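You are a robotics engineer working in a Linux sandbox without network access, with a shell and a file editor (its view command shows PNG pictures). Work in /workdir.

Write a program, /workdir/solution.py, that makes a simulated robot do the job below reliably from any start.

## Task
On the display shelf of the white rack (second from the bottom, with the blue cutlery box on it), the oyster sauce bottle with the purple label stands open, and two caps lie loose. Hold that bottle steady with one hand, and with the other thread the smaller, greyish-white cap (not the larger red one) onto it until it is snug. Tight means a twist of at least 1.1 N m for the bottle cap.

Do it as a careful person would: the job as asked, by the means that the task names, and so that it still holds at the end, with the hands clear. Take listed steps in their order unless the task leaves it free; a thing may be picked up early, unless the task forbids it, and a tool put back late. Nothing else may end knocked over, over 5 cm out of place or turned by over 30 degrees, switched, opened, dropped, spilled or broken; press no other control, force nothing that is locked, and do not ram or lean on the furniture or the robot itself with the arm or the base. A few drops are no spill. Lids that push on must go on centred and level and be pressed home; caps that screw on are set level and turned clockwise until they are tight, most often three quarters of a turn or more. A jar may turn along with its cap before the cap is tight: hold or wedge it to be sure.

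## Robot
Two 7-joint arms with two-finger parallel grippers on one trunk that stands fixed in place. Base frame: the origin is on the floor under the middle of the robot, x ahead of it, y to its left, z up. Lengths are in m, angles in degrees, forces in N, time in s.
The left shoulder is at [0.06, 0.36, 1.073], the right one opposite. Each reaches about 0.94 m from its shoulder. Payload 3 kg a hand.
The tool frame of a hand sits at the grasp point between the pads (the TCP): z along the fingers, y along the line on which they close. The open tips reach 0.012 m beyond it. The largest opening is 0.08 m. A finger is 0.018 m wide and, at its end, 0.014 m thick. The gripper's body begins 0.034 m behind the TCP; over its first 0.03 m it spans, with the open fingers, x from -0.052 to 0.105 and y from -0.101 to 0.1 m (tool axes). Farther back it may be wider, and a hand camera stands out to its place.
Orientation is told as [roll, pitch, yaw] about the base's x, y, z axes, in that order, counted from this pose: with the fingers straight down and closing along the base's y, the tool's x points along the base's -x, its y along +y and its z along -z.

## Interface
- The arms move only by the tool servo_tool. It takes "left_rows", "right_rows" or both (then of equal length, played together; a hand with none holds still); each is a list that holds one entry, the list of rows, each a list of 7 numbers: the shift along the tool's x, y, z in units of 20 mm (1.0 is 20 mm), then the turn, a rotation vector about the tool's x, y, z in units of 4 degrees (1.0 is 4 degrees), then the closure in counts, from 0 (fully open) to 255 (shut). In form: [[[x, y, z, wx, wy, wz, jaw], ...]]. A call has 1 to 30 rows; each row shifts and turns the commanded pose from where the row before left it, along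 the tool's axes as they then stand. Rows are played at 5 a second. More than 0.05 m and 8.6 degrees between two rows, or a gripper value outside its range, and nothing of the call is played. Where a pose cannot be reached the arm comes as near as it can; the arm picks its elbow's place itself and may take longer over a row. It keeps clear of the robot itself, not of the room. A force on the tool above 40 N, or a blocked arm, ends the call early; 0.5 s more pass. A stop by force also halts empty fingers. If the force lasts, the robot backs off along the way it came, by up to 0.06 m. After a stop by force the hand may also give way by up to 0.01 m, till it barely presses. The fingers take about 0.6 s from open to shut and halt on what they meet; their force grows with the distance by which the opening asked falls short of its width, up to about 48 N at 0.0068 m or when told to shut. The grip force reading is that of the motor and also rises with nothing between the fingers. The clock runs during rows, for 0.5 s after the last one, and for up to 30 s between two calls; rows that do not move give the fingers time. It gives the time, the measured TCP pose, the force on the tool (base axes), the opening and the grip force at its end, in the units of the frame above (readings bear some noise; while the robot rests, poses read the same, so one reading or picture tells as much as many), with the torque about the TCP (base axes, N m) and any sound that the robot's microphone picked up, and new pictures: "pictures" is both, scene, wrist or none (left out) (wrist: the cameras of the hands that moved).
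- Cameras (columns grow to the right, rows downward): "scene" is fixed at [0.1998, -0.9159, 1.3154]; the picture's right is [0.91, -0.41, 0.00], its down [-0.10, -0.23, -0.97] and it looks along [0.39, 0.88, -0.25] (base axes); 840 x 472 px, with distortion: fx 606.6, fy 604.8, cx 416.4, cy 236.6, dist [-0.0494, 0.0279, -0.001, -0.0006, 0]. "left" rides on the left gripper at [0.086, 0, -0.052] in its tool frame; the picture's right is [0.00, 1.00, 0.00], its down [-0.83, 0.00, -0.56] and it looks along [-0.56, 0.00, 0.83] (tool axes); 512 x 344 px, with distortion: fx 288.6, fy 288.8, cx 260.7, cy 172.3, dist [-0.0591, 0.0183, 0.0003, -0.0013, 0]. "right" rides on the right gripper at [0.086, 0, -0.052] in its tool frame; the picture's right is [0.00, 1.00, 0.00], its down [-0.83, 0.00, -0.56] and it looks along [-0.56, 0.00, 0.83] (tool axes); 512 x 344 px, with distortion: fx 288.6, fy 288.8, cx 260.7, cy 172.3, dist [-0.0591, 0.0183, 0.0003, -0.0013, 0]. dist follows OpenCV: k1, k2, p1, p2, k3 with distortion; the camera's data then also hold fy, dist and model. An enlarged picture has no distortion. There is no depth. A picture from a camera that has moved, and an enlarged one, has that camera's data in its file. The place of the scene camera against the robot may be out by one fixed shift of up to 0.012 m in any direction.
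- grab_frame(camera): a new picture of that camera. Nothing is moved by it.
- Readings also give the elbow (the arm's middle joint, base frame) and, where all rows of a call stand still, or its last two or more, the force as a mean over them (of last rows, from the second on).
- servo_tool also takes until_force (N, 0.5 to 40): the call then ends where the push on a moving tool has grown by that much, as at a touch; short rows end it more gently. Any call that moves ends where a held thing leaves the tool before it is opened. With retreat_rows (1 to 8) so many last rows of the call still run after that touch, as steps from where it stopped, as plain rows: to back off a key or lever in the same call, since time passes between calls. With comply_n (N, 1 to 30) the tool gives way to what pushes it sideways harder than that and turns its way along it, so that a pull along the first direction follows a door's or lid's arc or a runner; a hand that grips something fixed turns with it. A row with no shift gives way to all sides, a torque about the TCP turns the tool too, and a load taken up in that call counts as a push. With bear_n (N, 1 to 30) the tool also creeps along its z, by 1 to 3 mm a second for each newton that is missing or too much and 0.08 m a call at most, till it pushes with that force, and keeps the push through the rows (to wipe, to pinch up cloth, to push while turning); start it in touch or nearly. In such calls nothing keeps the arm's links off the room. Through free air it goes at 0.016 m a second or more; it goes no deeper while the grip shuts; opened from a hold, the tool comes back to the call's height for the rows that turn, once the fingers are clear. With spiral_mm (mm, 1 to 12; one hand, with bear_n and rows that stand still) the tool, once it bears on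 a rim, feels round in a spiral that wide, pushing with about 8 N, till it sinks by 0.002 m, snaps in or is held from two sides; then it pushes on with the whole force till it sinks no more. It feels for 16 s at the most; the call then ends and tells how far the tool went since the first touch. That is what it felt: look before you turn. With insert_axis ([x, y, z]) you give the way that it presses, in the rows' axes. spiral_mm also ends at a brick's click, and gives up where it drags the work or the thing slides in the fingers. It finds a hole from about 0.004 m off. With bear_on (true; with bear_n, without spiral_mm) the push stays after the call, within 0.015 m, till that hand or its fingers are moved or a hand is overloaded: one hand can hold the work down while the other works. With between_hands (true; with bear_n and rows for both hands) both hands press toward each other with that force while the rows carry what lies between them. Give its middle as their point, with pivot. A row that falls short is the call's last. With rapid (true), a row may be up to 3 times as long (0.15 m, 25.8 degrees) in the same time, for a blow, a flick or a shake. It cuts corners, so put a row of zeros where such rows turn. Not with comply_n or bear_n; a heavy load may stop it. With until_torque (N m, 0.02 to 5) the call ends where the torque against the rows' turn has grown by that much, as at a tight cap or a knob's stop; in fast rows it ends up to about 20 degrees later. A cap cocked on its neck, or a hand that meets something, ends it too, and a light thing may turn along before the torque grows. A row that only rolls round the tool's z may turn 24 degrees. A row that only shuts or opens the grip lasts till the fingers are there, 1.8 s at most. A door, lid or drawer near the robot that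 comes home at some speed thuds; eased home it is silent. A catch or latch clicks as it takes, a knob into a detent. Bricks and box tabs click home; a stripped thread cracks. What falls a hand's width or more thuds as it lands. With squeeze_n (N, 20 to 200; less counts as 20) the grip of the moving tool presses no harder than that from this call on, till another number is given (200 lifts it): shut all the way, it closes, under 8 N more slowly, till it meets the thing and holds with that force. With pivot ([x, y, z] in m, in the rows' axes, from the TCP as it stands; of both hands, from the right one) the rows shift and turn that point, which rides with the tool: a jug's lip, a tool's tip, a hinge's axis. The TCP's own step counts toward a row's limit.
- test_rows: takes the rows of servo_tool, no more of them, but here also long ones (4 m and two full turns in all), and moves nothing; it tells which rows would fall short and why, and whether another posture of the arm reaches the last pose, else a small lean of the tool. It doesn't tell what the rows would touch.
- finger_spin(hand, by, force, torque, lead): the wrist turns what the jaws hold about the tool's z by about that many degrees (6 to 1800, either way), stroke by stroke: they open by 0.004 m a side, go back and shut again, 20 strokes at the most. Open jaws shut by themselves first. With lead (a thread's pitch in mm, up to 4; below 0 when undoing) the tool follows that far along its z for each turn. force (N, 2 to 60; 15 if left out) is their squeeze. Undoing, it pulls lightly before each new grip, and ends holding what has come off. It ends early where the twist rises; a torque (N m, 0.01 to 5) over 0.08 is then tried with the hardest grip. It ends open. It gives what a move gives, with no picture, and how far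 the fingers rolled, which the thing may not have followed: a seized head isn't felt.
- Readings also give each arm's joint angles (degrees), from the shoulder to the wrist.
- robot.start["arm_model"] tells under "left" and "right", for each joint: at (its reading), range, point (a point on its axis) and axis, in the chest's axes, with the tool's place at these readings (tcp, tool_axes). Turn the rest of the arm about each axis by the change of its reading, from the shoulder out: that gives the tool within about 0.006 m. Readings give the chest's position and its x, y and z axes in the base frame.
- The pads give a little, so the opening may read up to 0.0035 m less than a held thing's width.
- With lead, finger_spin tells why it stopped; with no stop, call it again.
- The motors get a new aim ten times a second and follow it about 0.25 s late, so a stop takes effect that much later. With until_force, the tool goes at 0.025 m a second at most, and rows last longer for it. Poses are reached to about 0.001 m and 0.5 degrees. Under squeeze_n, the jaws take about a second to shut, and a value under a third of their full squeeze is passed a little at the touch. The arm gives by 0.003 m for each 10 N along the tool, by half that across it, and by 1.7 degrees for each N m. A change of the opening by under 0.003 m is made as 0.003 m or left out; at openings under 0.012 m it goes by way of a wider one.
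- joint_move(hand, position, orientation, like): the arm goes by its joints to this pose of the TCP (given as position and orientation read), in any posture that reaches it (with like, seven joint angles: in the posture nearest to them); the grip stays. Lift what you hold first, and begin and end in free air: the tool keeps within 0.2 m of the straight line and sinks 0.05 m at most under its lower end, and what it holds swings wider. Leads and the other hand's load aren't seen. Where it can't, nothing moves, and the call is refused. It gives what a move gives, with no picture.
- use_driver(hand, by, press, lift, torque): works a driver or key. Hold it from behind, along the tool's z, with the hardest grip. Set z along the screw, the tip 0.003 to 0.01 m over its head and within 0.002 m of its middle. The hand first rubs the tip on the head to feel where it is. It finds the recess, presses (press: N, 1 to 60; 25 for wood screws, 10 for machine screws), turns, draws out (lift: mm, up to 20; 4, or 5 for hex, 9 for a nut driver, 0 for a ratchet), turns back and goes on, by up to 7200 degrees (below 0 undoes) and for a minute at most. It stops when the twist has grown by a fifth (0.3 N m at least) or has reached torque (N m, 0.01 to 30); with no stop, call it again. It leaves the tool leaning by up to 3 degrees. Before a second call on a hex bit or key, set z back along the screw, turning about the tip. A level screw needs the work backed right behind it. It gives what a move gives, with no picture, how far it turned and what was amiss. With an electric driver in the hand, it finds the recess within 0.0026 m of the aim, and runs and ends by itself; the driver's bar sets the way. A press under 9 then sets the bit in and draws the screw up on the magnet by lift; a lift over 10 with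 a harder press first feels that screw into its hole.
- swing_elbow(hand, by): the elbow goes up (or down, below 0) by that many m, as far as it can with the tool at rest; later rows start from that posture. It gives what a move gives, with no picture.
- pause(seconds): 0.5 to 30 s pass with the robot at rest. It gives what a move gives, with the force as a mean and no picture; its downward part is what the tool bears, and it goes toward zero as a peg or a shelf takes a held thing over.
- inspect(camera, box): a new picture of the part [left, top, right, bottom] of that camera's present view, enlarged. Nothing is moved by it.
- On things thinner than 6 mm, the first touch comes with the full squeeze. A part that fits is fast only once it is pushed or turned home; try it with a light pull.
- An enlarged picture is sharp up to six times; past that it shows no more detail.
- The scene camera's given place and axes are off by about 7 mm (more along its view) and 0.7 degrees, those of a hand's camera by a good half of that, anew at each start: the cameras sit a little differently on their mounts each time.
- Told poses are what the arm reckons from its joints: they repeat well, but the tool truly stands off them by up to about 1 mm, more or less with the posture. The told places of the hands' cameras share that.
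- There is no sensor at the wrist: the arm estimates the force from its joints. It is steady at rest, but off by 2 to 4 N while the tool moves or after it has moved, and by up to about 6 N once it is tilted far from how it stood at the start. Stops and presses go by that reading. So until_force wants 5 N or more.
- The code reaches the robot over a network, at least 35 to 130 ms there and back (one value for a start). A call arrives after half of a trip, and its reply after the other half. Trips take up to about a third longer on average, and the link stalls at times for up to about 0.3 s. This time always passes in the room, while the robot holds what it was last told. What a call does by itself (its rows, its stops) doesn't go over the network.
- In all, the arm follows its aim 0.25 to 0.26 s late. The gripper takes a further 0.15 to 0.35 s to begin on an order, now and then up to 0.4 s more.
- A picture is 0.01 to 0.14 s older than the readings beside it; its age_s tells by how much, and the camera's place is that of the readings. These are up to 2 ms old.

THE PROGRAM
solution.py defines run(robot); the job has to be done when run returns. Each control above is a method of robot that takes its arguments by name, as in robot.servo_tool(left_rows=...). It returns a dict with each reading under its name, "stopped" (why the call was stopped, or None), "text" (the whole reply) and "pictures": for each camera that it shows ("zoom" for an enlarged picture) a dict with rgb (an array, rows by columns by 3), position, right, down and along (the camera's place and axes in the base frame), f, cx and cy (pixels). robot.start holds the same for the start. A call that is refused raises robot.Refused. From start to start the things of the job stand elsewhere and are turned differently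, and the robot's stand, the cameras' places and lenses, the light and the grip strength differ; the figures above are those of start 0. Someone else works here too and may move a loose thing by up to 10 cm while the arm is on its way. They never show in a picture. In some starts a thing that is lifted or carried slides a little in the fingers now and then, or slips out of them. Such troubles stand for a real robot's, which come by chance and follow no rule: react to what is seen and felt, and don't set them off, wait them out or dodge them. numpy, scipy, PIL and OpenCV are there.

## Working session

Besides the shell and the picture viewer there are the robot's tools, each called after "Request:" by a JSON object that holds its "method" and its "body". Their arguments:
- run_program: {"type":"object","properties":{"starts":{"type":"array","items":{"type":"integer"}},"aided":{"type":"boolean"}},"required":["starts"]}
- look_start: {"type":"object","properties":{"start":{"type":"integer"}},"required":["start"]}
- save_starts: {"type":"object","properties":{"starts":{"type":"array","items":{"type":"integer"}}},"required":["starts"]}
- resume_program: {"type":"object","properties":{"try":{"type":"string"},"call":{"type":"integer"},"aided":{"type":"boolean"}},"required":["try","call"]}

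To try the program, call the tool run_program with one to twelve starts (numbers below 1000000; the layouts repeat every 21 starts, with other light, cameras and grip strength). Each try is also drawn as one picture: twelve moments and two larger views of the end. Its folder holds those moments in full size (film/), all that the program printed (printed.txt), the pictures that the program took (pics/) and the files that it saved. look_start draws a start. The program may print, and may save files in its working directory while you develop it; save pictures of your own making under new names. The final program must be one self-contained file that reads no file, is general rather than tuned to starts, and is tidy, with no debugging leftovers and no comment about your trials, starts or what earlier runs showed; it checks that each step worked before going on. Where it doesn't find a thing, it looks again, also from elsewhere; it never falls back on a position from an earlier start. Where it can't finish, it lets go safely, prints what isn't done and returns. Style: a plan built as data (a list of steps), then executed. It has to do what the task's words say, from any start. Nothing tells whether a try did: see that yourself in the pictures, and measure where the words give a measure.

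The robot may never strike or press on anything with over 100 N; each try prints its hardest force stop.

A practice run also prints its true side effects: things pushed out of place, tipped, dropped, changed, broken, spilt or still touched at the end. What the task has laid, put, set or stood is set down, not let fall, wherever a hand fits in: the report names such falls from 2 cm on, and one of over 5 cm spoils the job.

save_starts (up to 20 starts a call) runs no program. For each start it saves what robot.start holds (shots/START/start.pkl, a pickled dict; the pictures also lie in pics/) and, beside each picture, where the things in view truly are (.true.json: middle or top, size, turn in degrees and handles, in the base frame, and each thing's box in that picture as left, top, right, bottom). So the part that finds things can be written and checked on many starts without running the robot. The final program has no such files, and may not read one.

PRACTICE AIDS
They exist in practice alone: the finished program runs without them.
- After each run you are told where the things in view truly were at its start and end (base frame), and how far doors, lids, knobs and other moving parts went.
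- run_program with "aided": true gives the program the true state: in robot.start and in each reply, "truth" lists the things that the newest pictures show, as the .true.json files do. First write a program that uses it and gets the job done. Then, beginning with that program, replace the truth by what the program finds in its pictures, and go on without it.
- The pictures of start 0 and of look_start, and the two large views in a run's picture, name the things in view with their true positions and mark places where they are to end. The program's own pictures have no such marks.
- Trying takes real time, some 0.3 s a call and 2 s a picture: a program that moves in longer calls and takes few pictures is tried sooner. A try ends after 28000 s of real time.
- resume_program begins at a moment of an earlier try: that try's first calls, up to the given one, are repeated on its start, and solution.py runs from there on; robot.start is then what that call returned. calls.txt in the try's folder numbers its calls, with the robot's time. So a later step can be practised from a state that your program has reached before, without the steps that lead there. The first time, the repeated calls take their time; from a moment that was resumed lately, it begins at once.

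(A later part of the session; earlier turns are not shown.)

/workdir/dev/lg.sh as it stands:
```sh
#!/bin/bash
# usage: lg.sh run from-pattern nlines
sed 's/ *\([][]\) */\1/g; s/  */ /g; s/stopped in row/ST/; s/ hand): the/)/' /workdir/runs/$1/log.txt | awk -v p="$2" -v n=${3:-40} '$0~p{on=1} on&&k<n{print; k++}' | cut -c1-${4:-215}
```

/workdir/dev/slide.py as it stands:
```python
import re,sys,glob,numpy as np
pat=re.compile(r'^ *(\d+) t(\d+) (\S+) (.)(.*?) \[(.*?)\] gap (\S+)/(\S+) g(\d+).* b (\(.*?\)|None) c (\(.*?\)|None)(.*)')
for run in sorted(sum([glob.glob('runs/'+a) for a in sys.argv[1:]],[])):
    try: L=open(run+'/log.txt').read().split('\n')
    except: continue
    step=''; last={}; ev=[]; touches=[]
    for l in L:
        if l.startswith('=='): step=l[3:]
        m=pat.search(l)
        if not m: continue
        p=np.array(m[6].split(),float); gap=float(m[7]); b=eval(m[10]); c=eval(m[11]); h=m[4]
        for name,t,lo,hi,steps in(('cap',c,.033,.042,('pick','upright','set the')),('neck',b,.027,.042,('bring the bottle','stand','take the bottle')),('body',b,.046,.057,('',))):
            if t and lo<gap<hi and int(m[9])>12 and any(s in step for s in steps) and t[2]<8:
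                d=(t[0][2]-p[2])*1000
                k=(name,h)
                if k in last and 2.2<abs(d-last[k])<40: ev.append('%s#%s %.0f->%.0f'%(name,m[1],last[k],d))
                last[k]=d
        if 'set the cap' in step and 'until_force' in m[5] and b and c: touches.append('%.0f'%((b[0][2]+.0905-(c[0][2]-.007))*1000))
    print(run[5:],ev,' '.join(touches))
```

```bash
cd /workdir && dev/lg.sh 056_start233 "== bring the arms" 62 230
```

```text
== bring the arms into place
 33 t68 joint l[0.5766 -0.0854 0.8861]gap 0.0802/0.0802 g0 F[0.2 0.3 -0.5]Tz -0.20/-0.05 q7 -78 sc 1.84 qdev 2 b ([0.456, -0.51, 0.89], -31.0, 0) c None 
 34 t70 joint l[0.5298 -0.0522 0.8834]gap 0.0802/0.0802 g0 F[1.9 1.5 -0.9]Tz -0.29/-0.07 q7 -104 sc 1.80 qdev 2 b ([0.456, -0.51, 0.89], -31.0, 0) c None 
 35 t71 joint l[0.5075 -0.0351 0.9189]gap 0.0802/0.0802 g0 F[1.8 2.3 -1.]Tz -0.40/-0.13 q7 -131 sc 1.80 qdev 2 b ([0.456, -0.51, 0.89], -31.0, 0) c None 
 36 t72 joint l[0.52 -0.0016 0.9795]gap 0.0802/0.0802 g0 F[2.5 1.4 -0.6]Tz -0.51/-0.22 q7 -157 sc 1.79 qdev 2 b ([0.456, -0.51, 0.89], -31.0, 0) c None 
 37 t74 joint r[0.1036 -0.6988 0.927]gap 0.0802/0.0802 g0 F[-0.7 1. -1.5]Tz -0.02/-0.51 q7 29 sc 1.20 qdev 1 b ([0.456, -0.51, 0.89], -31.0, 0) c None 
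 38 t75 joint r[0.1106 -0.7235 0.9278]gap 0.0802/0.0802 g0 F[-0.8 1. -3.3]Tz -0.03/-0.38 q7 4 sc 1.43 qdev 1 b ([0.456, -0.51, 0.89], -31.0, 0) c None 
 39 t77 joint r[0.1232 -0.7477 0.9311]gap 0.0802/0.0802 g0 F[0.8 1.9 -1.6]Tz -0.21/-0.41 q7 -6 sc 0.66 qdev 15 like[-7. -34. -100. 149. -141. -10. -21.]got[-6. -34. -97. 147. -153. -10. -6.]b ([0.456, -0.51, 0.89], -31.0, 0) c Non
 40 t78 joint r[0.1409 -0.7713 0.9388]gap 0.0802/0.0802 g0 F[-0.1 1.3 -0.6]Tz -0.15/-0.64 q7 -47 sc 1.74 qdev 2 b ([0.456, -0.51, 0.89], -31.0, 0) c None 
 41 t80 joint r[0.2869 -0.662 0.9437]gap 0.0802/0.0802 g0 F[-0.8 1.8 -1.7]Tz -0.09/-0.44 q7 -61 sc 0.93 qdev 9 b ([0.456, -0.51, 0.89], -31.0, 0) c ([0.639, -0.689, 0.831], 105.0, 90) 
 42 t82 joint r[0.3666 -0.5108 0.9613]gap 0.0802/0.0802 g0 F[-1.3 2.3 0.]Tz -0.38/-0.36 q7 -94 sc 1.15 qdev 1 b ([0.456, -0.51, 0.89], -31.0, 0) c ([0.601, -0.488, 0.807], -135.0, 0) 
 43 t83 joint r[0.3694 -0.3521 0.9869]gap 0.0802/0.0802 g0 F[-1.9 2.3 -1.5]Tz -0.50/-0.63 q7 -115 sc 0.72 qdev 4 b ([0.456, -0.51, 0.89], -31.0, 0) c ([0.601, -0.488, 0.807], -135.0, 0) 
 team right 0.57[0.55 -0.1 0.92]carry 0.57 dip 30 legs 6 entry 0.59 hold 1.15
 cpu 42.6 rss 294 MB
== reach for the bottle
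 44 t84 servo r[0.3649 -0.4015 0.9856]gap 0.0802/0.0802 g0 F[-1.7 2.1 -1.5]Tz -0.45/-0.60 q7 -115 sc 0.62 b ([0.456, -0.51, 0.89], -31.0, 0) c ([0.601, -0.488, 0.807], -135.0, 0) 
 45 t84 grab_ r[0.3649 -0.4015 0.9856]gap 0.0802/0.0802 g0 F[-1.7 2.1 -1.5]Tz -0.45/-0.60 q7 -115 sc 0.62 b ([0.456, -0.51, 0.89], -31.0, 0) c ([0.601, -0.488, 0.807], -135.0, 0) 
 find_bottle None
 46 t85 servo r[0.361 -0.451 0.9863]gap 0.0802/0.0802 g0 F[-1. 2.7 -1.8]Tz -0.32/-0.61 q7 -114 sc 0.61 b ([0.456, -0.51, 0.89], -31.0, 0) c ([0.601, -0.488, 0.807], -135.0, 0) 
 47 t85 grab_ r[0.361 -0.451 0.9863]gap 0.0802/0.0802 g0 F[-1. 2.7 -1.8]Tz -0.32/-0.61 q7 -114 sc 0.61 b ([0.456, -0.51, 0.89], -31.0, 0) c ([0.601, -0.488, 0.807], -135.0, 0) 
 find_bottle[0.457 -0.5093 0.8]
 48 t87 servo r[0.3565 -0.5002 0.9871]gap 0.0802/0.0802 g0 F[-2.2 2.6 -0.3]Tz -0.49/-0.50 q7 -113 sc 0.65 b ([0.456, -0.51, 0.89], -31.0, 0) c ([0.601, -0.488, 0.807], -135.0, 0) 
 49 t87 grab_ r[0.3565 -0.5002 0.9871]gap 0.0802/0.0802 g0 F[-2.2 2.6 -0.3]Tz -0.49/-0.50 q7 -113 sc 0.65 b ([0.456, -0.51, 0.89], -31.0, 0) c ([0.601, -0.488, 0.807], -135.0, 0) 
 find_bottle[0.458 -0.5087 0.8]
 50 t88 servo r[0.3533 -0.5132 0.9718]gap 0.0802/0.0802 g0 F[0. 3.2 1.1]Tz -0.17/-0.55 q7 -113 sc 0.58 b ([0.456, -0.51, 0.89], -31.0, 0) c ([0.601, -0.488, 0.807], -135.0, 0) 
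 51 t88 grab_ r[0.3533 -0.5132 0.9718]gap 0.0802/0.0802 g0 F[0. 3.2 1.1]Tz -0.17/-0.55 q7 -113 sc 0.58 b ([0.456, -0.51, 0.89], -31.0, 0) c ([0.601, -0.488, 0.807], -135.0, 0) 
 find_bottle[0.457 -0.5087 0.8]
 52 t89 servo r[0.4023 -0.512 0.9711]gap 0.0802/0.0802 g0 F[-3.2 2.5 -2.2]Tz -0.40/-0.35 q7 -115 sc 0.84 b ([0.456, -0.51, 0.89], -31.0, 0) c ([0.601, -0.488, 0.807], -135.0, 0) 
 53 t89 grab_ r[0.4023 -0.512 0.9711]gap 0.0802/0.0802 g0 F[-3.2 2.5 -2.2]Tz -0.40/-0.35 q7 -115 sc 0.84 b ([0.456, -0.51, 0.89], -31.0, 0) c ([0.601, -0.488, 0.807], -135.0, 0) 
 find_bottle[0.4573 -0.509 0.8]
 54 t90 servo r[0.4156 -0.5118 0.9723]gap 0.0802/0.0802 g0 F[-3.2 3. -1.5]Tz -0.47/-0.54 q7 -114 sc 0.96 b ([0.456, -0.51, 0.89], -31.0, 0) c ([0.601, -0.488, 0.807], -135.0, 0) 
 55 t92 servo r[0.4549 -0.5093 0.9704]gap 0.0802/0.0802 g0 F[-2. 1.4 -0.3]Tz -0.21/-0.56 q7 -112 sc 1.24 b ([0.456, -0.51, 0.89], -31.0, 0) c ([0.601, -0.488, 0.807], -135.0, 0) 
 foot[0.4573 -0.509 0.8]
 cpu 0.7 rss 294 MB
== bring the bottle out
 56 t94 servo r{'squeeze_n': 200}[0.4547 -0.5093 0.9706]gap 0.0323/0.0802 g42 F[-1.8 1.8 0.]Tz -0.23/-0.52 q7 -112 sc 1.22 b ([0.456, -0.51, 0.891], -31.0, 0) c ([0.601, -0.488, 0.807], -135.0, 0) 
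 57 t96 servo r[0.4544 -0.5091 0.9874]gap 0.0323/0.0802 g42 F[-2.4 2. -5.]Tz -0.33/-0.54 q7 -112 sc 1.28 b ([0.456, -0.51, 0.907], -31.0, 0) c ([0.601, -0.488, 0.807], -135.0, 0) 
 58 t97 servo r[0.4102 -0.5118 0.9858]gap 0.0000/0.0802 g32 F[-0.8 2.1 -1.1]Tz -0.22/-0.36 q7 -113 sc 0.91 b ([0.554, -0.496, 0.828], 53.0, 89) c ([0.601, -0.488, 0.807], -135.0, 0) ST 5 (right) held thing left the tool; the comma
 59 t99 pause r{'seconds': 1}[0.4103 -0.5116 0.9858]gap 0.0000/0.0802 g32 F[-0.9 2.3 -1.1]Tz -0.21/-0.36 q7 -113 sc 0.91 b ([0.612, -0.424, 0.828], -126.0, 89) c ([0.677, -0.433, 0.807], -135.0, 0) 
 60 t102 servo r{'until_force': 8}[0.4105 -0.5118 0.9586]gap 0.0000/0.0802 g32 F[-2.5 1.4 0.2]Tz -0.31/-0.40 q7 -114 sc 0.88 b ([0.612, -0.424, 0.828], -126.0, 89) c ([0.677, -0.433, 0.807], -135.0, 0) 
 61 t103 servo r[0.4104 -0.5117 0.9586]gap 0.0000/0.0802 g32 F[-2.6 1.4 0.2]Tz -0.34/-0.41 q7 -114 sc 0.88 b ([0.612, -0.424, 0.828], -126.0, 89) c ([0.677, -0.433, 0.807], -135.0, 0) 
 62 t105 servo r[0.4104 -0.5117 0.9586]gap 0.0042/0.0802 g0 F[-2.6 1.3 0.1]Tz -0.31/-0.40 q7 -114 sc 0.88 b ([0.612, -0.424, 0.828], -126.0, 89) c ([0.677, -0.433, 0.807], -135.0, 0) 
 63 t107 servo r[0.4104 -0.5117 0.9586]gap 0.0080/0.0802 g0 F[-2.5 1.4 0.2]Tz -0.33/-0.41 q7 -114 sc 0.88 b ([0.612, -0.424, 0.828], -126.0, 89) c ([0.677, -0.433, 0.807], -135.0, 0) 
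 64 t109 servo r[0.4104 -0.5117 0.9586]gap 0.0794/0.0802 g0 F[-2.5 1.3 0.2]Tz -0.31/-0.41 q7 -114 sc 0.88 b ([0.612, -0.424, 0.828], -126.0, 89) c ([0.677, -0.433, 0.807], -135.0, 0) 
 65 t111 servo r[0.3662 -0.5144 0.958]gap 0.0794/0.0802 g0 F[-0.8 2. -1.1]Tz -0.18/-0.55 q7 -120 sc 0.60 b ([0.612, -0.424, 0.828], -126.0, 89) c ([0.639, -0.689, 0.831], 105.0, 90) right hand out of reach, approached as far as th
 66 t111 grab_ r[0.3662 -0.5144 0.958]gap 0.0794/0.0802 g0 F[-0.8 2. -1.1]Tz -0.18/-0.55 q7 -120 sc 0.60 b ([0.612, -0.424, 0.828], -126.0, 89) c ([0.639, -0.689, 0.831], 105.0, 90) 
 find_bottle[0.5242 -0.4708 0.8]
!! TROUBLE the bottle slipped from the fingers
 cpu 0.2 rss 294 MB
 67 t112 pause r{'seconds': 1}[0.3663 -0.5144 0.958]gap 0.0794/0.0802 g0 F[-0.8 1.9 -1.1]Tz -0.20/-0.56 q7 -120 sc 0.60 b ([0.612, -0.424, 0.828], -126.0, 89) c ([0.639, -0.689, 0.831], 105.0, 90) 
 68 t114 servo r[0.3663 -0.5144 0.958]gap 0.0794/0.0802 g0 F[-0.8 2. -1.1]Tz -0.18/-0.57 q7 -120 sc 0.60 b ([0.612, -0.424, 0.828], -126.0, 89) c ([0.639, -0.689, 0.831], 105.0, 90) 
== let go of the cap
 steer right -0.22 (2 poses)
 69 t115 servo r[0.3663 -0.5144 0.958]gap 0.0794/0.0802 g0 F[-0.8 2. -1.2]Tz -0.21/-0.56 q7 -120 sc 0.60 b ([0.612, -0.424, 0.828], -126.0, 89) c ([0.639, -0.689, 0.831], 105.0, 90) right hand out of reach, approached as far as th
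 70 t115 servo r[0.3663 -0.5144 0.958]gap 0.0794/0.0802 g0 F[-0.8 1.9 -1.1]Tz -0.19/-0.55 q7 -120 sc 0.60 b ([0.612, -0.424, 0.828], -126.0, 89) c ([0.639, -0.689, 0.831], 105.0, 90) right hand out of reach, approached as far as t
!! TROUBLE the right hand fell short of its aim
 cpu 0.0 rss 294 MB
 71 t117 pause r{'seconds': 1}[0.3663 -0.5144 0.958]gap 0.0794/0.0802 g0 F[-0.9 1.9 -1.1]Tz -0.17/-0.56 q7 -120 sc 0.60 b ([0.612, -0.424, 0.828], -126.0, 89) c ([0.639, -0.689, 0.831], 105.0, 90) 
 72 t118 servo r[0.3663 -0.5144 0.958]gap 0.0794/0.0802 g0 F[-0.8 1.9 -1.1]Tz -0.18/-0.56 q7 -120 sc 0.60 b ([0.612, -0.424, 0.828], -126.0, 89) c ([0.639, -0.689, 0.831], 105.0, 90) 
```

```bash
cd /workdir && python3 dev/slide.py '02*' '03*' '04*' '05*' | sed 's/\] .*/]/' | grep -v "\[\]" ; python3 dev/slide.py '02*' '03*' '04*' '05*' | wc -l; grep -l "left the tool\|slipped" runs/*/printed.txt | tr '\n' ' '
```

```text
020_start42 ['body#179 28->30']
020_start43 ['neck#193 -78->-85']
020_start44 ['neck#72 -80->-83', 'body#154 29->33']
020_start45 ['neck#179 -80->-86']
020_start47 ['cap#73 -8->-10']
025_start48 ['cap#103 -7->-11', 'cap#279 -10->-7', 'neck#422 -82->-87']
025_start49 ['body#179 31->33', 'neck#199 -79->-82']
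025_start52 ['cap#148 -8->-10', 'body#311 30->32', 'neck#338 -82->-85']
025_start53 ['cap#128 -8->-11', 'neck#254 -79->-87']
025_start54 ['neck#234 -80->-82']
025_start55 ['cap#97 -7->-11', 'cap#271 -10->-7', 'neck#415 -80->-84']
027_start50 ['cap#215 -8->-11']
027_start58 ['neck#233 -81->-89']
027_start59 ['cap#99 -7->-11', 'cap#259 -10->-7', 'neck#388 -81->-88']
027_start60 ['neck#294 -81->-86']
027_start61 ['neck#271 -79->-88']
027_start62 ['body#204 30->33', 'neck#235 -80->-84']
029_start51 ['neck#72 -80->-83', 'cap#103 -6->-10']
029_start59 ['cap#124 -8->-10']
029_start65 ['neck#236 -81->-85']
029_start81 ['neck#211 -80->-85', 'cap#233 -9->-13', 'cap#258 -13->-8', 'cap#273 -8->-11']
030_start102 ['neck#256 -80->-86']
030_start71 ['body#280 29->32', 'neck#299 -81->-85']
030_start72 ['neck#69 -82->-85', 'neck#70 -85->-88', 'cap#127 -7->-11', 'body#260 23->31', 'neck#278 -89->-84']
030_start77 ['neck#131 -82->-95', 'neck#135 -95->-98', 'cap#200 -7->-10', 'neck#285 -97->-87']
032_start119 ['neck#249 -80->-86']
032_start77 ['cap#138 -7->-10', 'neck#235 -81->-85']
033_start77 ['neck#2 -81->-95', 'neck#9 -94->-81', 'neck#10 -81->-96', 'neck#17 -96->-81']
039_start131 ['neck#189 -79->-83']
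039_start132 ['neck#303 -80->-83']
041_start77 ['neck#2 -81->-94', 'neck#11 -94->-81']
042_start133 ['cap#98 -8->-10', 'neck#207 -80->-85']
042_start147 ['cap#81 -10->-13', 'cap#150 -13->-8', 'cap#211 -9->-6', 'cap#225 -8->-11']
042_start153 ['neck#62 -81->-94', 'neck#71 -94->-80', 'neck#335 -80->-86']
042_start161 ['neck#420 -82->-87']
042_start162 ['cap#337 -6->-10', 'neck#426 -83->-86']
042_start165 ['cap#162 -8->-10', 'neck#335 -81->-86']
044_start148 ['cap#127 -8->-10', 'neck#317 -80->-86']
044_start149 ['neck#219 -81->-87']
044_start150 ['neck#295 -80->-86']
044_start151 ['neck#245 -81->-84']
044_start152 ['neck#269 -79->-83']
044_start154 ['cap#105 -7->-10', 'body#251 29->33']
044_start155 ['neck#256 -81->-86']
044_start156 ['neck#278 -80->-86']
049_start183 ['neck#299 -81->-85']
052_start203 ['neck#311 -81->-85']
052_start204 ['cap#128 -7->-10']
052_start207 ['neck#308 -82->-85']
052_start208 ['neck#262 -81->-84']
052_start224 ['neck#246 -80->-84']
052_start225 ['neck#221 -80->-85']
053_start203 ['neck#276 -80->-84']
053_start204 ['neck#81 -81->-84', 'neck#93 -84->-90', 'cap#152 -6->-10', 'neck#266 -89->-80', 'body#267 23->31']
053_start207 ['neck#340 -82->-90']
053_start208 ['neck#259 -80->-85']
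053_start224 ['neck#244 -80->-83']
053_start225 ['neck#247 -81->-84']
056_start229 ['neck#100 -79->-85', 'neck#109 -85->-80', 'cap#175 -7->-11', 'neck#386 -82->-87']
056_start230 ['neck#57 -82->-97', 'neck#128 -97->-80', 'neck#324 -79->-85']
78
runs/013_start5/printed.txt runs/027_start57/printed.txt runs/034_start133/printed.txt runs/035_start133/printed.txt runs/042_start147/printed.txt runs/042_start153/printed.txt runs/047_start170/printed.txt runs/055_start228/printed.txt runs/055_start230/printed.txt runs/055_start231/printed.txt runs/056_start230/printed.txt runs/056_start233/printed.txt 
```

```bash
cd /workdir && cat src/c_see.py
```

```text
# ---------------------------------------------------------------- seeing
PAD_CORNER = np.array([0.0115, 0.048, -0.007])   # where an open finger's dark pad meets its white body
PAD_LENGTH = 0.014
TAG_HEIGHTS = (0.77, 1.217)    # heights at which the beams carry green price tags
POST_WIDTH = 0.04
CONE_HEIGHTS, CONE_RADII = (0.089, 0.155), (0.0273, 0.0165)   # the bottle's purple collar
MOUTH_RADIUS = 0.0157
CAP_TOP = 0.184                # height of the capped bottle
TALLEST = 0.27                 # nothing on the shelf is taken to be taller
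CAP_TINT = 0.056               # how much more lilac the cap is than the shelf
FAINT = 0.15                   # the match that will do for a bottle whose place is about known


def blurred(image, sigma):
    return cv2.GaussianBlur(image, (0, 0), sigma)


def mean_seen(values, axis=-1, least=0.5):
    """The mean of the values that are not NaN; NaN where fewer than that share is left."""
    seen = np.isfinite(values)
    count = seen.sum(axis)
    total = np.where(seen, values, 0).sum(axis)
    return np.where(count >= max(1, least * values.shape[axis]), total / np.maximum(count, 1), np.nan)


def climb(score, guess, reach, rounds, count=9):
    """Searches ever finer grids round guess for the best score; gives that place and its score."""
    best, reach = np.array(guess, float), np.array(reach, float)
    for _ in range(rounds):
        tries = best + np.stack(grid(*[np.linspace(-r, r, count) for r in reach]), -1)
        scores = np.nan_to_num(score(tries), nan=-1e9)
        best, reach, count = tries[scores.argmax()], reach * 2.6 / (count - 1), 7
    return best, scores.max()


class View:
    """One picture, its camera and the colour measures taken from it."""

    def __init__(self, picture, shift=(0, 0, 0), fingers=True):
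        self.axes = np.stack([picture[k] for k in ("right", "down", "along")], -1)
        self.place = np.array(picture["position"]) + self.axes @ shift
        self.focus = np.array([picture["f"], picture.get("fy", picture["f"])])
        self.centre = np.array([picture["cx"], picture["cy"]])
        self.dist = np.array(picture.get("dist", np.zeros(5)), float)
        red, green, blue = np.moveaxis(blurred(picture["rgb"].astype(np.float32), 0.8), -1, 0)
        self.all_pixels = np.stack(np.indices(red.shape)[::-1], -1)
        across, down = np.moveaxis((self.all_pixels - self.centre) / self.focus, -1, 0)
        self.hidden = fingers & (down > 0.24) & (np.abs(across) > 0.3) & (np.abs(across) < 0.45 + 1.1 * down)
        light = (red + green + blue) / 3 + 12
        self.light = np.log(light)
        self.redder, self.bluer = (red - green) / light, (blue - green) / light
        self.lilac = 0.9 * self.bluer + 0.35 * self.redder
        self.purple = np.clip(np.minimum(self.redder, self.bluer) - 0.03, 0, 0.17) / 0.17
        self.glassy = 1.4 - 1.4 * blue / (ndimage.maximum_filter(blue, 21) + 6)   # brown glass passes no blue
        self.tagged = ((green > 0.9 * red) & (green > 1.1 * blue) & (green > 45)
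                       & (green - np.minimum(red, blue) > 0.33 * light))

    def pixels(self, points):
        x, y, z = np.moveaxis((points - self.place) @ self.axes, -1, 0)
        z = np.where(z > np.maximum(0.02, 0.6 * np.hypot(x, y)), z, np.nan)
        x, y = x / z, y / z
        k1, k2, p1, p2, _ = self.dist
        r2 = x * x + y * y
        bulge = 1 + k1 * r2 + k2 * r2 * r2
        return self.centre + self.focus * np.stack([x * bulge + 2 * p1 * x * y + p2 * (r2 + 2 * x * x),
                                                    y * bulge + 2 * p2 * x * y + p1 * (r2 + 2 * y * y)], -1)

    def rays(self, pixels):
        flat = (np.asarray(pixels, float) - self.centre) / self.focus
        flat = cv2.undistortPoints(flat.reshape(-1, 1, 2), np.eye(3), self.dist)[:, 0]
        return np.column_stack([flat, np.ones(len(flat))]) @ self.axes.T

    def at(self, image, pixels):
        column, row = np.moveaxis(np.nan_to_num(pixels, nan=-9), -1, 0)
        return ndimage.map_coordinates(image, [row, column], order=1, cval=np.nan)

    def shows(self, points):
        return np.isfinite(self.sample(self.light, points)).all()

    def hide(self, centres, radii):
        """Marks what lies behind these balls as unseen."""
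        offsets = centres - self.place
        touching = np.sqrt(np.maximum((offsets ** 2).sum(-1) - (radii + 0.015) ** 2, 0))
        self.hidden |= (unit(self.rays(self.all_pixels)) @ offsets.T > touching).any(-1).reshape(self.hidden.shape)

    def sample(self, image, points):
        """The image's values at these points of the room; NaN outside it and where the robot hides them."""
        return self.at(np.where(self.hidden, np.nan, image), self.pixels(points))


def mount_shift(picture, pose):
    """How far a hand's camera sits off its told place, in its own axes, judged by the open fingers."""
    view = View(picture)
    edges = ([(t * UP, Y) for t in np.linspace(0.002, PAD_LENGTH - 0.002, 12)]
             + [(-t * X, Y) for t in np.linspace(0.002, 0.012, 10)]
             + [(PAD_LENGTH * UP + t * Y, -np.sign(t) * UP) for t in (-0.003, -0.002, -0.001, 0.001, 0.0015, 0.002)])
    points, lighter = np.array([np.array([PAD_CORNER + p, way]) * [1, side, 1]
                                for p, way in edges for side in (1, -1)]).swapaxes(0, 1) @ pose[1].T

    def contrast(tries, width):
        moved = pose[0] + points - (tries @ view.axes.T)[:, None]
        light, dark = [view.at(view.light, view.pixels(moved + w * lighter)) for w in (width, -width)]
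        return np.nan_to_num(np.minimum(light - dark, 1.0), nan=0.4).mean(-1)

    shift, _ = climb(lambda tries: contrast(tries, 0.0015), [0, 0, 0], [0.01, 0.01, 0.017], 2, 21)
    shift, score = climb(lambda tries: contrast(tries, 0.0004), shift, [0.0015, 0.004, 0.004], 4, 13)
    return shift if score > 0.3 else np.zeros(3)


def find_yaw(views):
    """The way that the rack's depth runs, from the long level edges of its shelves."""
    x, y = np.meshgrid(np.arange(0.1, 1.3, 0.003), np.arange(-1.0, 1.0, 0.003), indexing="ij")
    yaws = np.arange(-75, 75, 0.25)
    votes = np.zeros(len(yaws))
    for view in views:
        slope = np.stack(np.gradient(view.sample(view.light, np.stack([x, y, SHELF_Z + 0 * x], -1))), -1)
        steep = np.nan_to_num(np.linalg.norm(slope, axis=-1)) > 0.03
        places, ways = np.column_stack([x[steep], y[steep]]), unit(slope[steep])
        lined = [(np.bincount((places @ normal / 0.003 + 600).astype(int), (ways @ normal) ** 5) ** 2).sum()
                 for normal in heading_of(yaws)[:, :2]]
        lined = ndimage.gaussian_filter1d(np.array(lined, float), 1.5)
        votes += lined / (lined.max() + 1)
    return yaws[votes.argmax()]


def find_front(views, yaw):
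    """The distance of the rack's front, from the green and yellow price tags on its beams."""
    fronts = np.arange(0.25, 1.2, 0.002)[:, None]
    votes = np.zeros(len(fronts))
    for view in views:
        patches, _ = ndimage.label(ndimage.maximum_filter(view.tagged, 7))
        cut = np.concatenate([patches[0], patches[-1], patches[:, 0], patches[:, -1]])
        pixels = np.argwhere(view.tagged & ~np.isin(patches, cut))[:, ::-1]
        if len(pixels) > 20:
            rays = view.rays(pixels[::len(pixels) // 400 + 1])
            gap, ahead = fronts - heading_of(yaw) @ view.place, rays @ heading_of(yaw)
            length = np.hypot(ahead, rays[:, 2])
            for z in TAG_HEIGHTS:
                miss = (gap * rays[:, 2] - (z - view.place[2]) * ahead) / length
                near = np.exp(-(miss / (0.008 + 0.016 * ahead / length)) ** 2)
                votes += np.where((gap > 0.05) & (ahead > 0), near, 0).mean(-1)
    return fronts[votes.argmax(), 0] if votes.max() > 0.6 else None


def find_left_post(views, yaw, front):
    """How far to the left the bay ends, from the slots in the two front posts."""
    z, v = np.meshgrid(np.arange(0.6, 1.3, 0.0025), np.arange(-1.4, 1.4, 0.0025), indexing="ij")
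    spots = np.stack([front + 0 * v, v, z], -1) @ turn(2, yaw).T
    slotted = 0
    for view in views:
        face = view.sample(view.light, spots)
        plain = np.nan_to_num(face).astype(np.float32)
        slots = np.minimum(*[cv2.morphologyEx(plain, cv2.MORPH_BLACKHAT, np.ones(size)) for size in ((17, 1), (1, 5))])
        slots = np.where(np.isfinite(face), np.minimum(slots, 0.15), np.nan)
        slots = mean_seen(slots.reshape(-1, 20, slots.shape[1]), 1, 0.9)
        seen = np.isfinite(slots)
        slots = np.where(seen, ndimage.uniform_filter1d(np.nan_to_num(slots), 12), 9)
        lower = np.take_along_axis(np.sort(slots, 0), seen.sum(0)[None] // 4, 0)[0]
        slotted = slotted + np.where(seen.sum(0) >= 3, lower - 0.01, 0)   # a plain column counts against a post
    both = slotted + np.interp(v[0] - BAY_WIDTH - POST_WIDTH, v[0], slotted)
    middle = v[0] - (BAY_WIDTH + POST_WIDTH) / 2
    both = np.where(np.abs(middle) < 0.6, both, 0)
    return v[0, both.argmax()] - POST_WIDTH / 2 if both.max() > 0.025 else None


def flanks(heights, radii):
    """Points on a round thing's sides with their outward normals, in the axes sideways, toward the eye, up."""
    return [(side * r * X + z * UP, side * X) for z, r in zip(heights, radii) for side in (1, -1)]


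def near_arc(height, radius, outward):
    return [(radius * way + height * UP, 1.3 * outward) for way in heading_of(np.linspace(45, 135, 9))]


def far_arc(height, radius):
    return [(radius * way + height * UP, way + 0.5 * abs(way[1]) * UP) for way in heading_of(np.linspace(180, 360, 16))]


COLLAR_SIDES = np.array(flanks(*[np.interp(np.linspace(0.06, 0.94, 9), (0, 1), ends)
                                 for ends in (CONE_HEIGHTS, CONE_RADII)]))
COLLAR_HEMS = np.array(near_arc(CONE_HEIGHTS[0], CONE_RADII[0], -UP) + near_arc(CONE_HEIGHTS[1], CONE_RADII[1], UP))
RIM = np.array(far_arc(BOTTLE_HEIGHT, MOUTH_RADIUS) + flanks([0.176, 0.179], [MOUTH_RADIUS] * 2))
CAP_EDGE = np.array(far_arc(CAP_TOP, CAP_RADIUS - 0.001) + flanks([0.174, 0.18], [CAP_RADIUS] * 2)
                    + near_arc(CAP_TOP - CAP_HEIGHT, CAP_RADIUS, -UP))


def outlines(view, mouths, ups, capped):
    """For bottles with these mouths and axes: each image that shows an edge, its points, normals and weight."""
    sideways = unit(np.cross(view.place - mouths, ups))
    axes = np.stack([sideways, np.cross(ups, sideways), ups + 0 * sideways], -2)
    feet = (mouths - BOTTLE_HEIGHT * ups)[..., None, :]
    parts = [(view.purple, COLLAR_SIDES, 0.3), (view.purple, COLLAR_HEMS, 1),
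             (-view.glassy, CAP_EDGE, 1) if capped else (view.glassy, RIM, 1)]
    return [(image, feet + edge[:, 0] @ axes, edge[:, 1] @ axes, weight) for image, edge, weight in parts]


def bottle_match(views, mouths, ups, capped):
    """How well bottles with these mouths and axes fit the pictures; 1 is a clear outline all round."""
    matches = []
    for view in views:
        reach = 0.002 + 0.008 * np.linalg.norm(view.place - mouths, axis=-1)[:, None, None]
        steps = [view.sample(image, points - reach * normals) - view.sample(image, points + reach * normals)
                 for image, points, normals, _ in outlines(view, mouths, ups, capped)]
        matches.append(mean_seen(np.clip(np.concatenate(steps, -1), -0.3, 1), least=0.4))
    return np.nan_to_num(mean_seen(np.array(matches), 0, 0.3))


def fit_bottle(views, mouth, up, doubts, capped):
    """The bottle's mouth and axis from the exact edges of its outline, given them within a few mm.

    The doubts tell how far off may be: its place, its height, its tilt and the pictures' columns.
    """
    doubts = np.repeat(doubts, [2, 1, 2, 1])
    change = np.zeros(6)

    def placed(view, change):
        return outlines(view, mouth + change[:3], unit(up + [*change[3:5], 0]), capped)

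    for reach in (0.006, 0.004, 0.003):
        edges = []
        for view in views:
            steps = np.linspace(-1, 1, 31) * (reach + 0.006 * np.linalg.norm(view.place - mouth))
            for image, points, normals, trust in placed(view, change):
                profile = view.sample(image, points[:, None] + steps[:, None] * normals[:, None])
                fall = np.maximum(-np.gradient(np.nan_to_num(profile), axis=-1), 0) ** 2 + 1e-12
                edge = points + (fall @ steps / fall.sum(-1))[:, None] * normals
                pixels = view.pixels(edge)
                across = unit(view.pixels(edge + 0.001 * normals) - pixels)
                weight = np.clip(profile[:, :5].mean(-1) - profile[:, -5:].mean(-1), 0, 1) * np.isfinite(profile).all(-1)
                edges.append((pixels, across * trust * weight[:, None]))

        def misses(change):
            seen = [view.pixels(points) + [change[5], 0] for view in views for _, points, _, _ in placed(view, change)]
            off = [((now - pixels) * across).sum(-1) for now, (pixels, across) in zip(seen, edges)]
            return np.nan_to_num(np.concatenate(off + [change / doubts]))

        change = optimize.least_squares(misses, change, x_scale=doubts, loss="soft_l1", f_scale=1.5, max_nfev=12).x
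    return mouth + change[:3], unit(up + [*change[3:5], 0])


def best_bottle(views, mouths, ups, capped, least):
    """Which of these mouths and axes the bottle has; None if none matches that well."""
    collar = [[view.sample(view.purple, mouths - below * ups + radius * unit((view.place - mouths) * [1, 1, 0]))
               for below, radius in ((0.042, 0.018), (0.07, 0.023))] for view in views]
    likely = np.nan_to_num(mean_seen(np.array(collar), 0, 0.3)).max(0) > least / 2
    mouths, ups = mouths[likely], ups[likely]
    matches = bottle_match(views, mouths, ups, capped) if likely.any() else np.zeros(1)
    return (mouths[matches.argmax()], ups[matches.argmax()]) if matches.max() > least else None


def find_bottle(views, rack, capped=False, least=0.3):
    """The foot of the bottle that stands on the shelf, or None."""
    u, v = grid(np.arange(0, BAY_DEPTH, 0.003), np.arange(-BAY_WIDTH, 0, 0.003))
    mouths = rack.world(np.column_stack([u, v, SHELF_Z + BOTTLE_HEIGHT + 0 * u]))
    rough = best_bottle(views, mouths, np.tile(UP, (len(u), 1)), capped, least)
    return rough and fit_bottle(views, *rough, (0.02, 0.0002, 0.0002, 0.01), capped)[0] * [1, 1, 0] + SHELF_Z * UP


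def find_held_bottle(views, grip, mouth, capped):
    """The mouth and axis of the bottle that is held at the point grip with its mouth about there, or None."""
    span = np.arange(-0.036, 0.037, 0.003)
    mouths = mouth + np.column_stack(grid(span, span, span[:-6]))
    rough = best_bottle(views, mouths, unit(mouths - grip), capped, 0.2)
    return rough and fit_bottle(views, *rough, (0.02, 0.01, 0.1, 5.0), capped)


def plain_pixels(view, rack):
    """The pixels that are neither much darker than the shelf nor strongly coloured."""
    u, v = grid(np.arange(0.01, BAY_DEPTH, 0.02), np.arange(-BAY_WIDTH, 0, 0.02))
    shelf = view.pixels(rack.world(np.column_stack([u, v, SHELF_Z + 0 * u])))
    light, redder, bluer = [blurred(image, 1.2) - np.nanmedian(np.append(view.at(image, shelf), image.mean()))
                            for image in (view.light, view.redder, view.bluer)]
    return (np.abs(redder) < 0.13) & (bluer > -0.12) & (bluer < 0.26) & (light > -0.75)


def above_row(image):
    """By how much each pixel exceeds what is usual to its left and right."""
    return image - ndimage.median_filter(image[:, ::4], (1, 25)).repeat(4, 1)[:, :image.shape[1]]


def solid(marks, gaps, halo):
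    """Marked pixels with gaps that wide filled, and with thin lines and a halo left out."""
    marks = marks.astype(np.float32)
    for step, size in ((cv2.MORPH_CLOSE, gaps), (cv2.MORPH_OPEN, 7), (cv2.MORPH_ERODE, 2 * halo + 1)):
        marks = cv2.morphologyEx(marks, step, np.ones((size, size)))
    return marks


def things_in(view, rack):
    """The pixels that surely show something other than bare shelf or wall, and those that may show a white thing."""
    light = blurred(view.light, 1.3)
    sharp = np.hypot(*np.gradient(light - blurred(view.light, 4.0)))
    things = (~plain_pixels(view, rack) | (sharp > max(0.016, 3.5 * np.median(sharp)))
              | (above_row(blurred(view.lilac, 1.6)) > 0.6 * CAP_TINT))
    return solid(things, 9, 1), solid(things | (above_row(light) > 0.09), 15, 2)


def find_clutter(views, rack, foot):
    """The cells of the bay that other things than the bottle may fill: columns over what surely stands there."""
    cells = rack.cells()
    points = rack.world(cells)
    seen, filled, other = np.zeros((3,) + rack.GRID_SHAPE)
    for view in views:
        eye = rack.local(view.place)
        entry = eye + (cells - eye) * (eye[0] / (eye[0] - cells[..., :1]))
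        through_bay = (entry[..., 1] < -0.01) & (entry[..., 1] > 0.01 - BAY_WIDTH) & (entry[..., 2] < CEILING_Z - 0.01)
        sure, likely = things_in(view, rack)
        thing = np.concatenate([view.sample(sure, points[:, :, :4]), view.sample(likely, points[:, :, 4:])], -1)
        thing[~through_bay] = np.nan
        rays = unit(points - view.place)
        for centre, radius in zip(*bottle_balls(foot)):
            thing[(np.linalg.norm(np.cross(centre - view.place, rays), axis=-1) < radius + 0.016) & (thing > 0)] = 2
        seen, filled, other = seen + (thing >= 0), filled + (thing > 0.7), other + (np.abs(thing - 1) < 0.3)
    depth, height = cells[..., 0], cells[..., 2] - SHELF_Z
    taken = (other > 0) & (seen - filled <= (seen >= 5) * (height < 0.12))
    taken &= (depth > 0.01) & (depth < BAY_DEPTH - 0.04) & (height < TALLEST)
    taken &= np.linalg.norm((points - foot)[..., :2], axis=-1) > 0.04
    standing = ndimage.binary_opening(taken[:, :, :4].any(-1), np.ones((2, 2)))
    for level in range(taken.shape[2]):
        taken[:, :, level] = taken[:, :, level:level + 4].any(-1)
    return np.logical_and.accumulate(taken, -1) & standing[..., None]


def find_cap(views, rack, near=None):
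    """The place of the grey cap on the shelf, or None. It is a disc more lilac than the shelf all round it."""
    cell = 0.003 if near is None else 0.0015
    low, high = ([-0.02, -BAY_WIDTH], [BAY_DEPTH, 0]) if near is None else rack.local(near)[:2] + [[-0.16], [0.16]]
    u, v = np.meshgrid(*map(np.arange, low, high, [cell] * 2), indexing="ij")
    local = np.stack([u, v, SHELF_Z + CAP_HEIGHT / 2 + 0 * u], -1)
    spots = rack.world(local)
    steps = np.arange(-round(0.04 / cell), round(0.04 / cell) + 1) * cell
    radius, angle = np.hypot(steps, steps[:, None]), np.arctan2(steps, steps[:, None])
    ring = (radius > CAP_RADIUS + 0.004) & (radius < CAP_RADIUS + 0.017)
    shapes = [radius < CAP_RADIUS] + [ring & (np.cos(angle - way) > 0.5) for way in np.arange(6) * np.pi / 3]
    votes = np.zeros(spots.shape[:2])
    for view in views:
        plain = ndimage.minimum_filter(plain_pixels(view, rack), 5).astype(np.float32)
        plain = np.nan_to_num(view.sample(plain, spots)) * (local[..., 0] > 0.01)
        tint = np.nan_to_num(view.sample(view.lilac, spots))
        share, total = [np.array([cv2.filter2D(image, -1, shape / shape.sum(), borderType=cv2.BORDER_CONSTANT)
                                  for shape in shapes]) for image in (plain, plain * tint)]
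        tints = np.where(share > 0.5, total / np.maximum(share, 0.5), np.nan)
        rises = np.where(share[0] > 0.75, tints[0] - tints[1:], np.nan) / CAP_TINT
        match = mean_seen(np.minimum(rises, 2.4 - rises), 0) - (np.fmax.reduce(rises) - np.fmin.reduce(rises)) / 2
        votes += np.nan_to_num(np.maximum(match, -0.2))
    votes = blurred(votes, 0.002 / cell)
    best = np.unravel_index(votes.argmax(), votes.shape)
    return spots[best] * [1, 1, 0] + SHELF_Z * UP if votes[best] > 0.3 + 0.1 * len(views) else None
```

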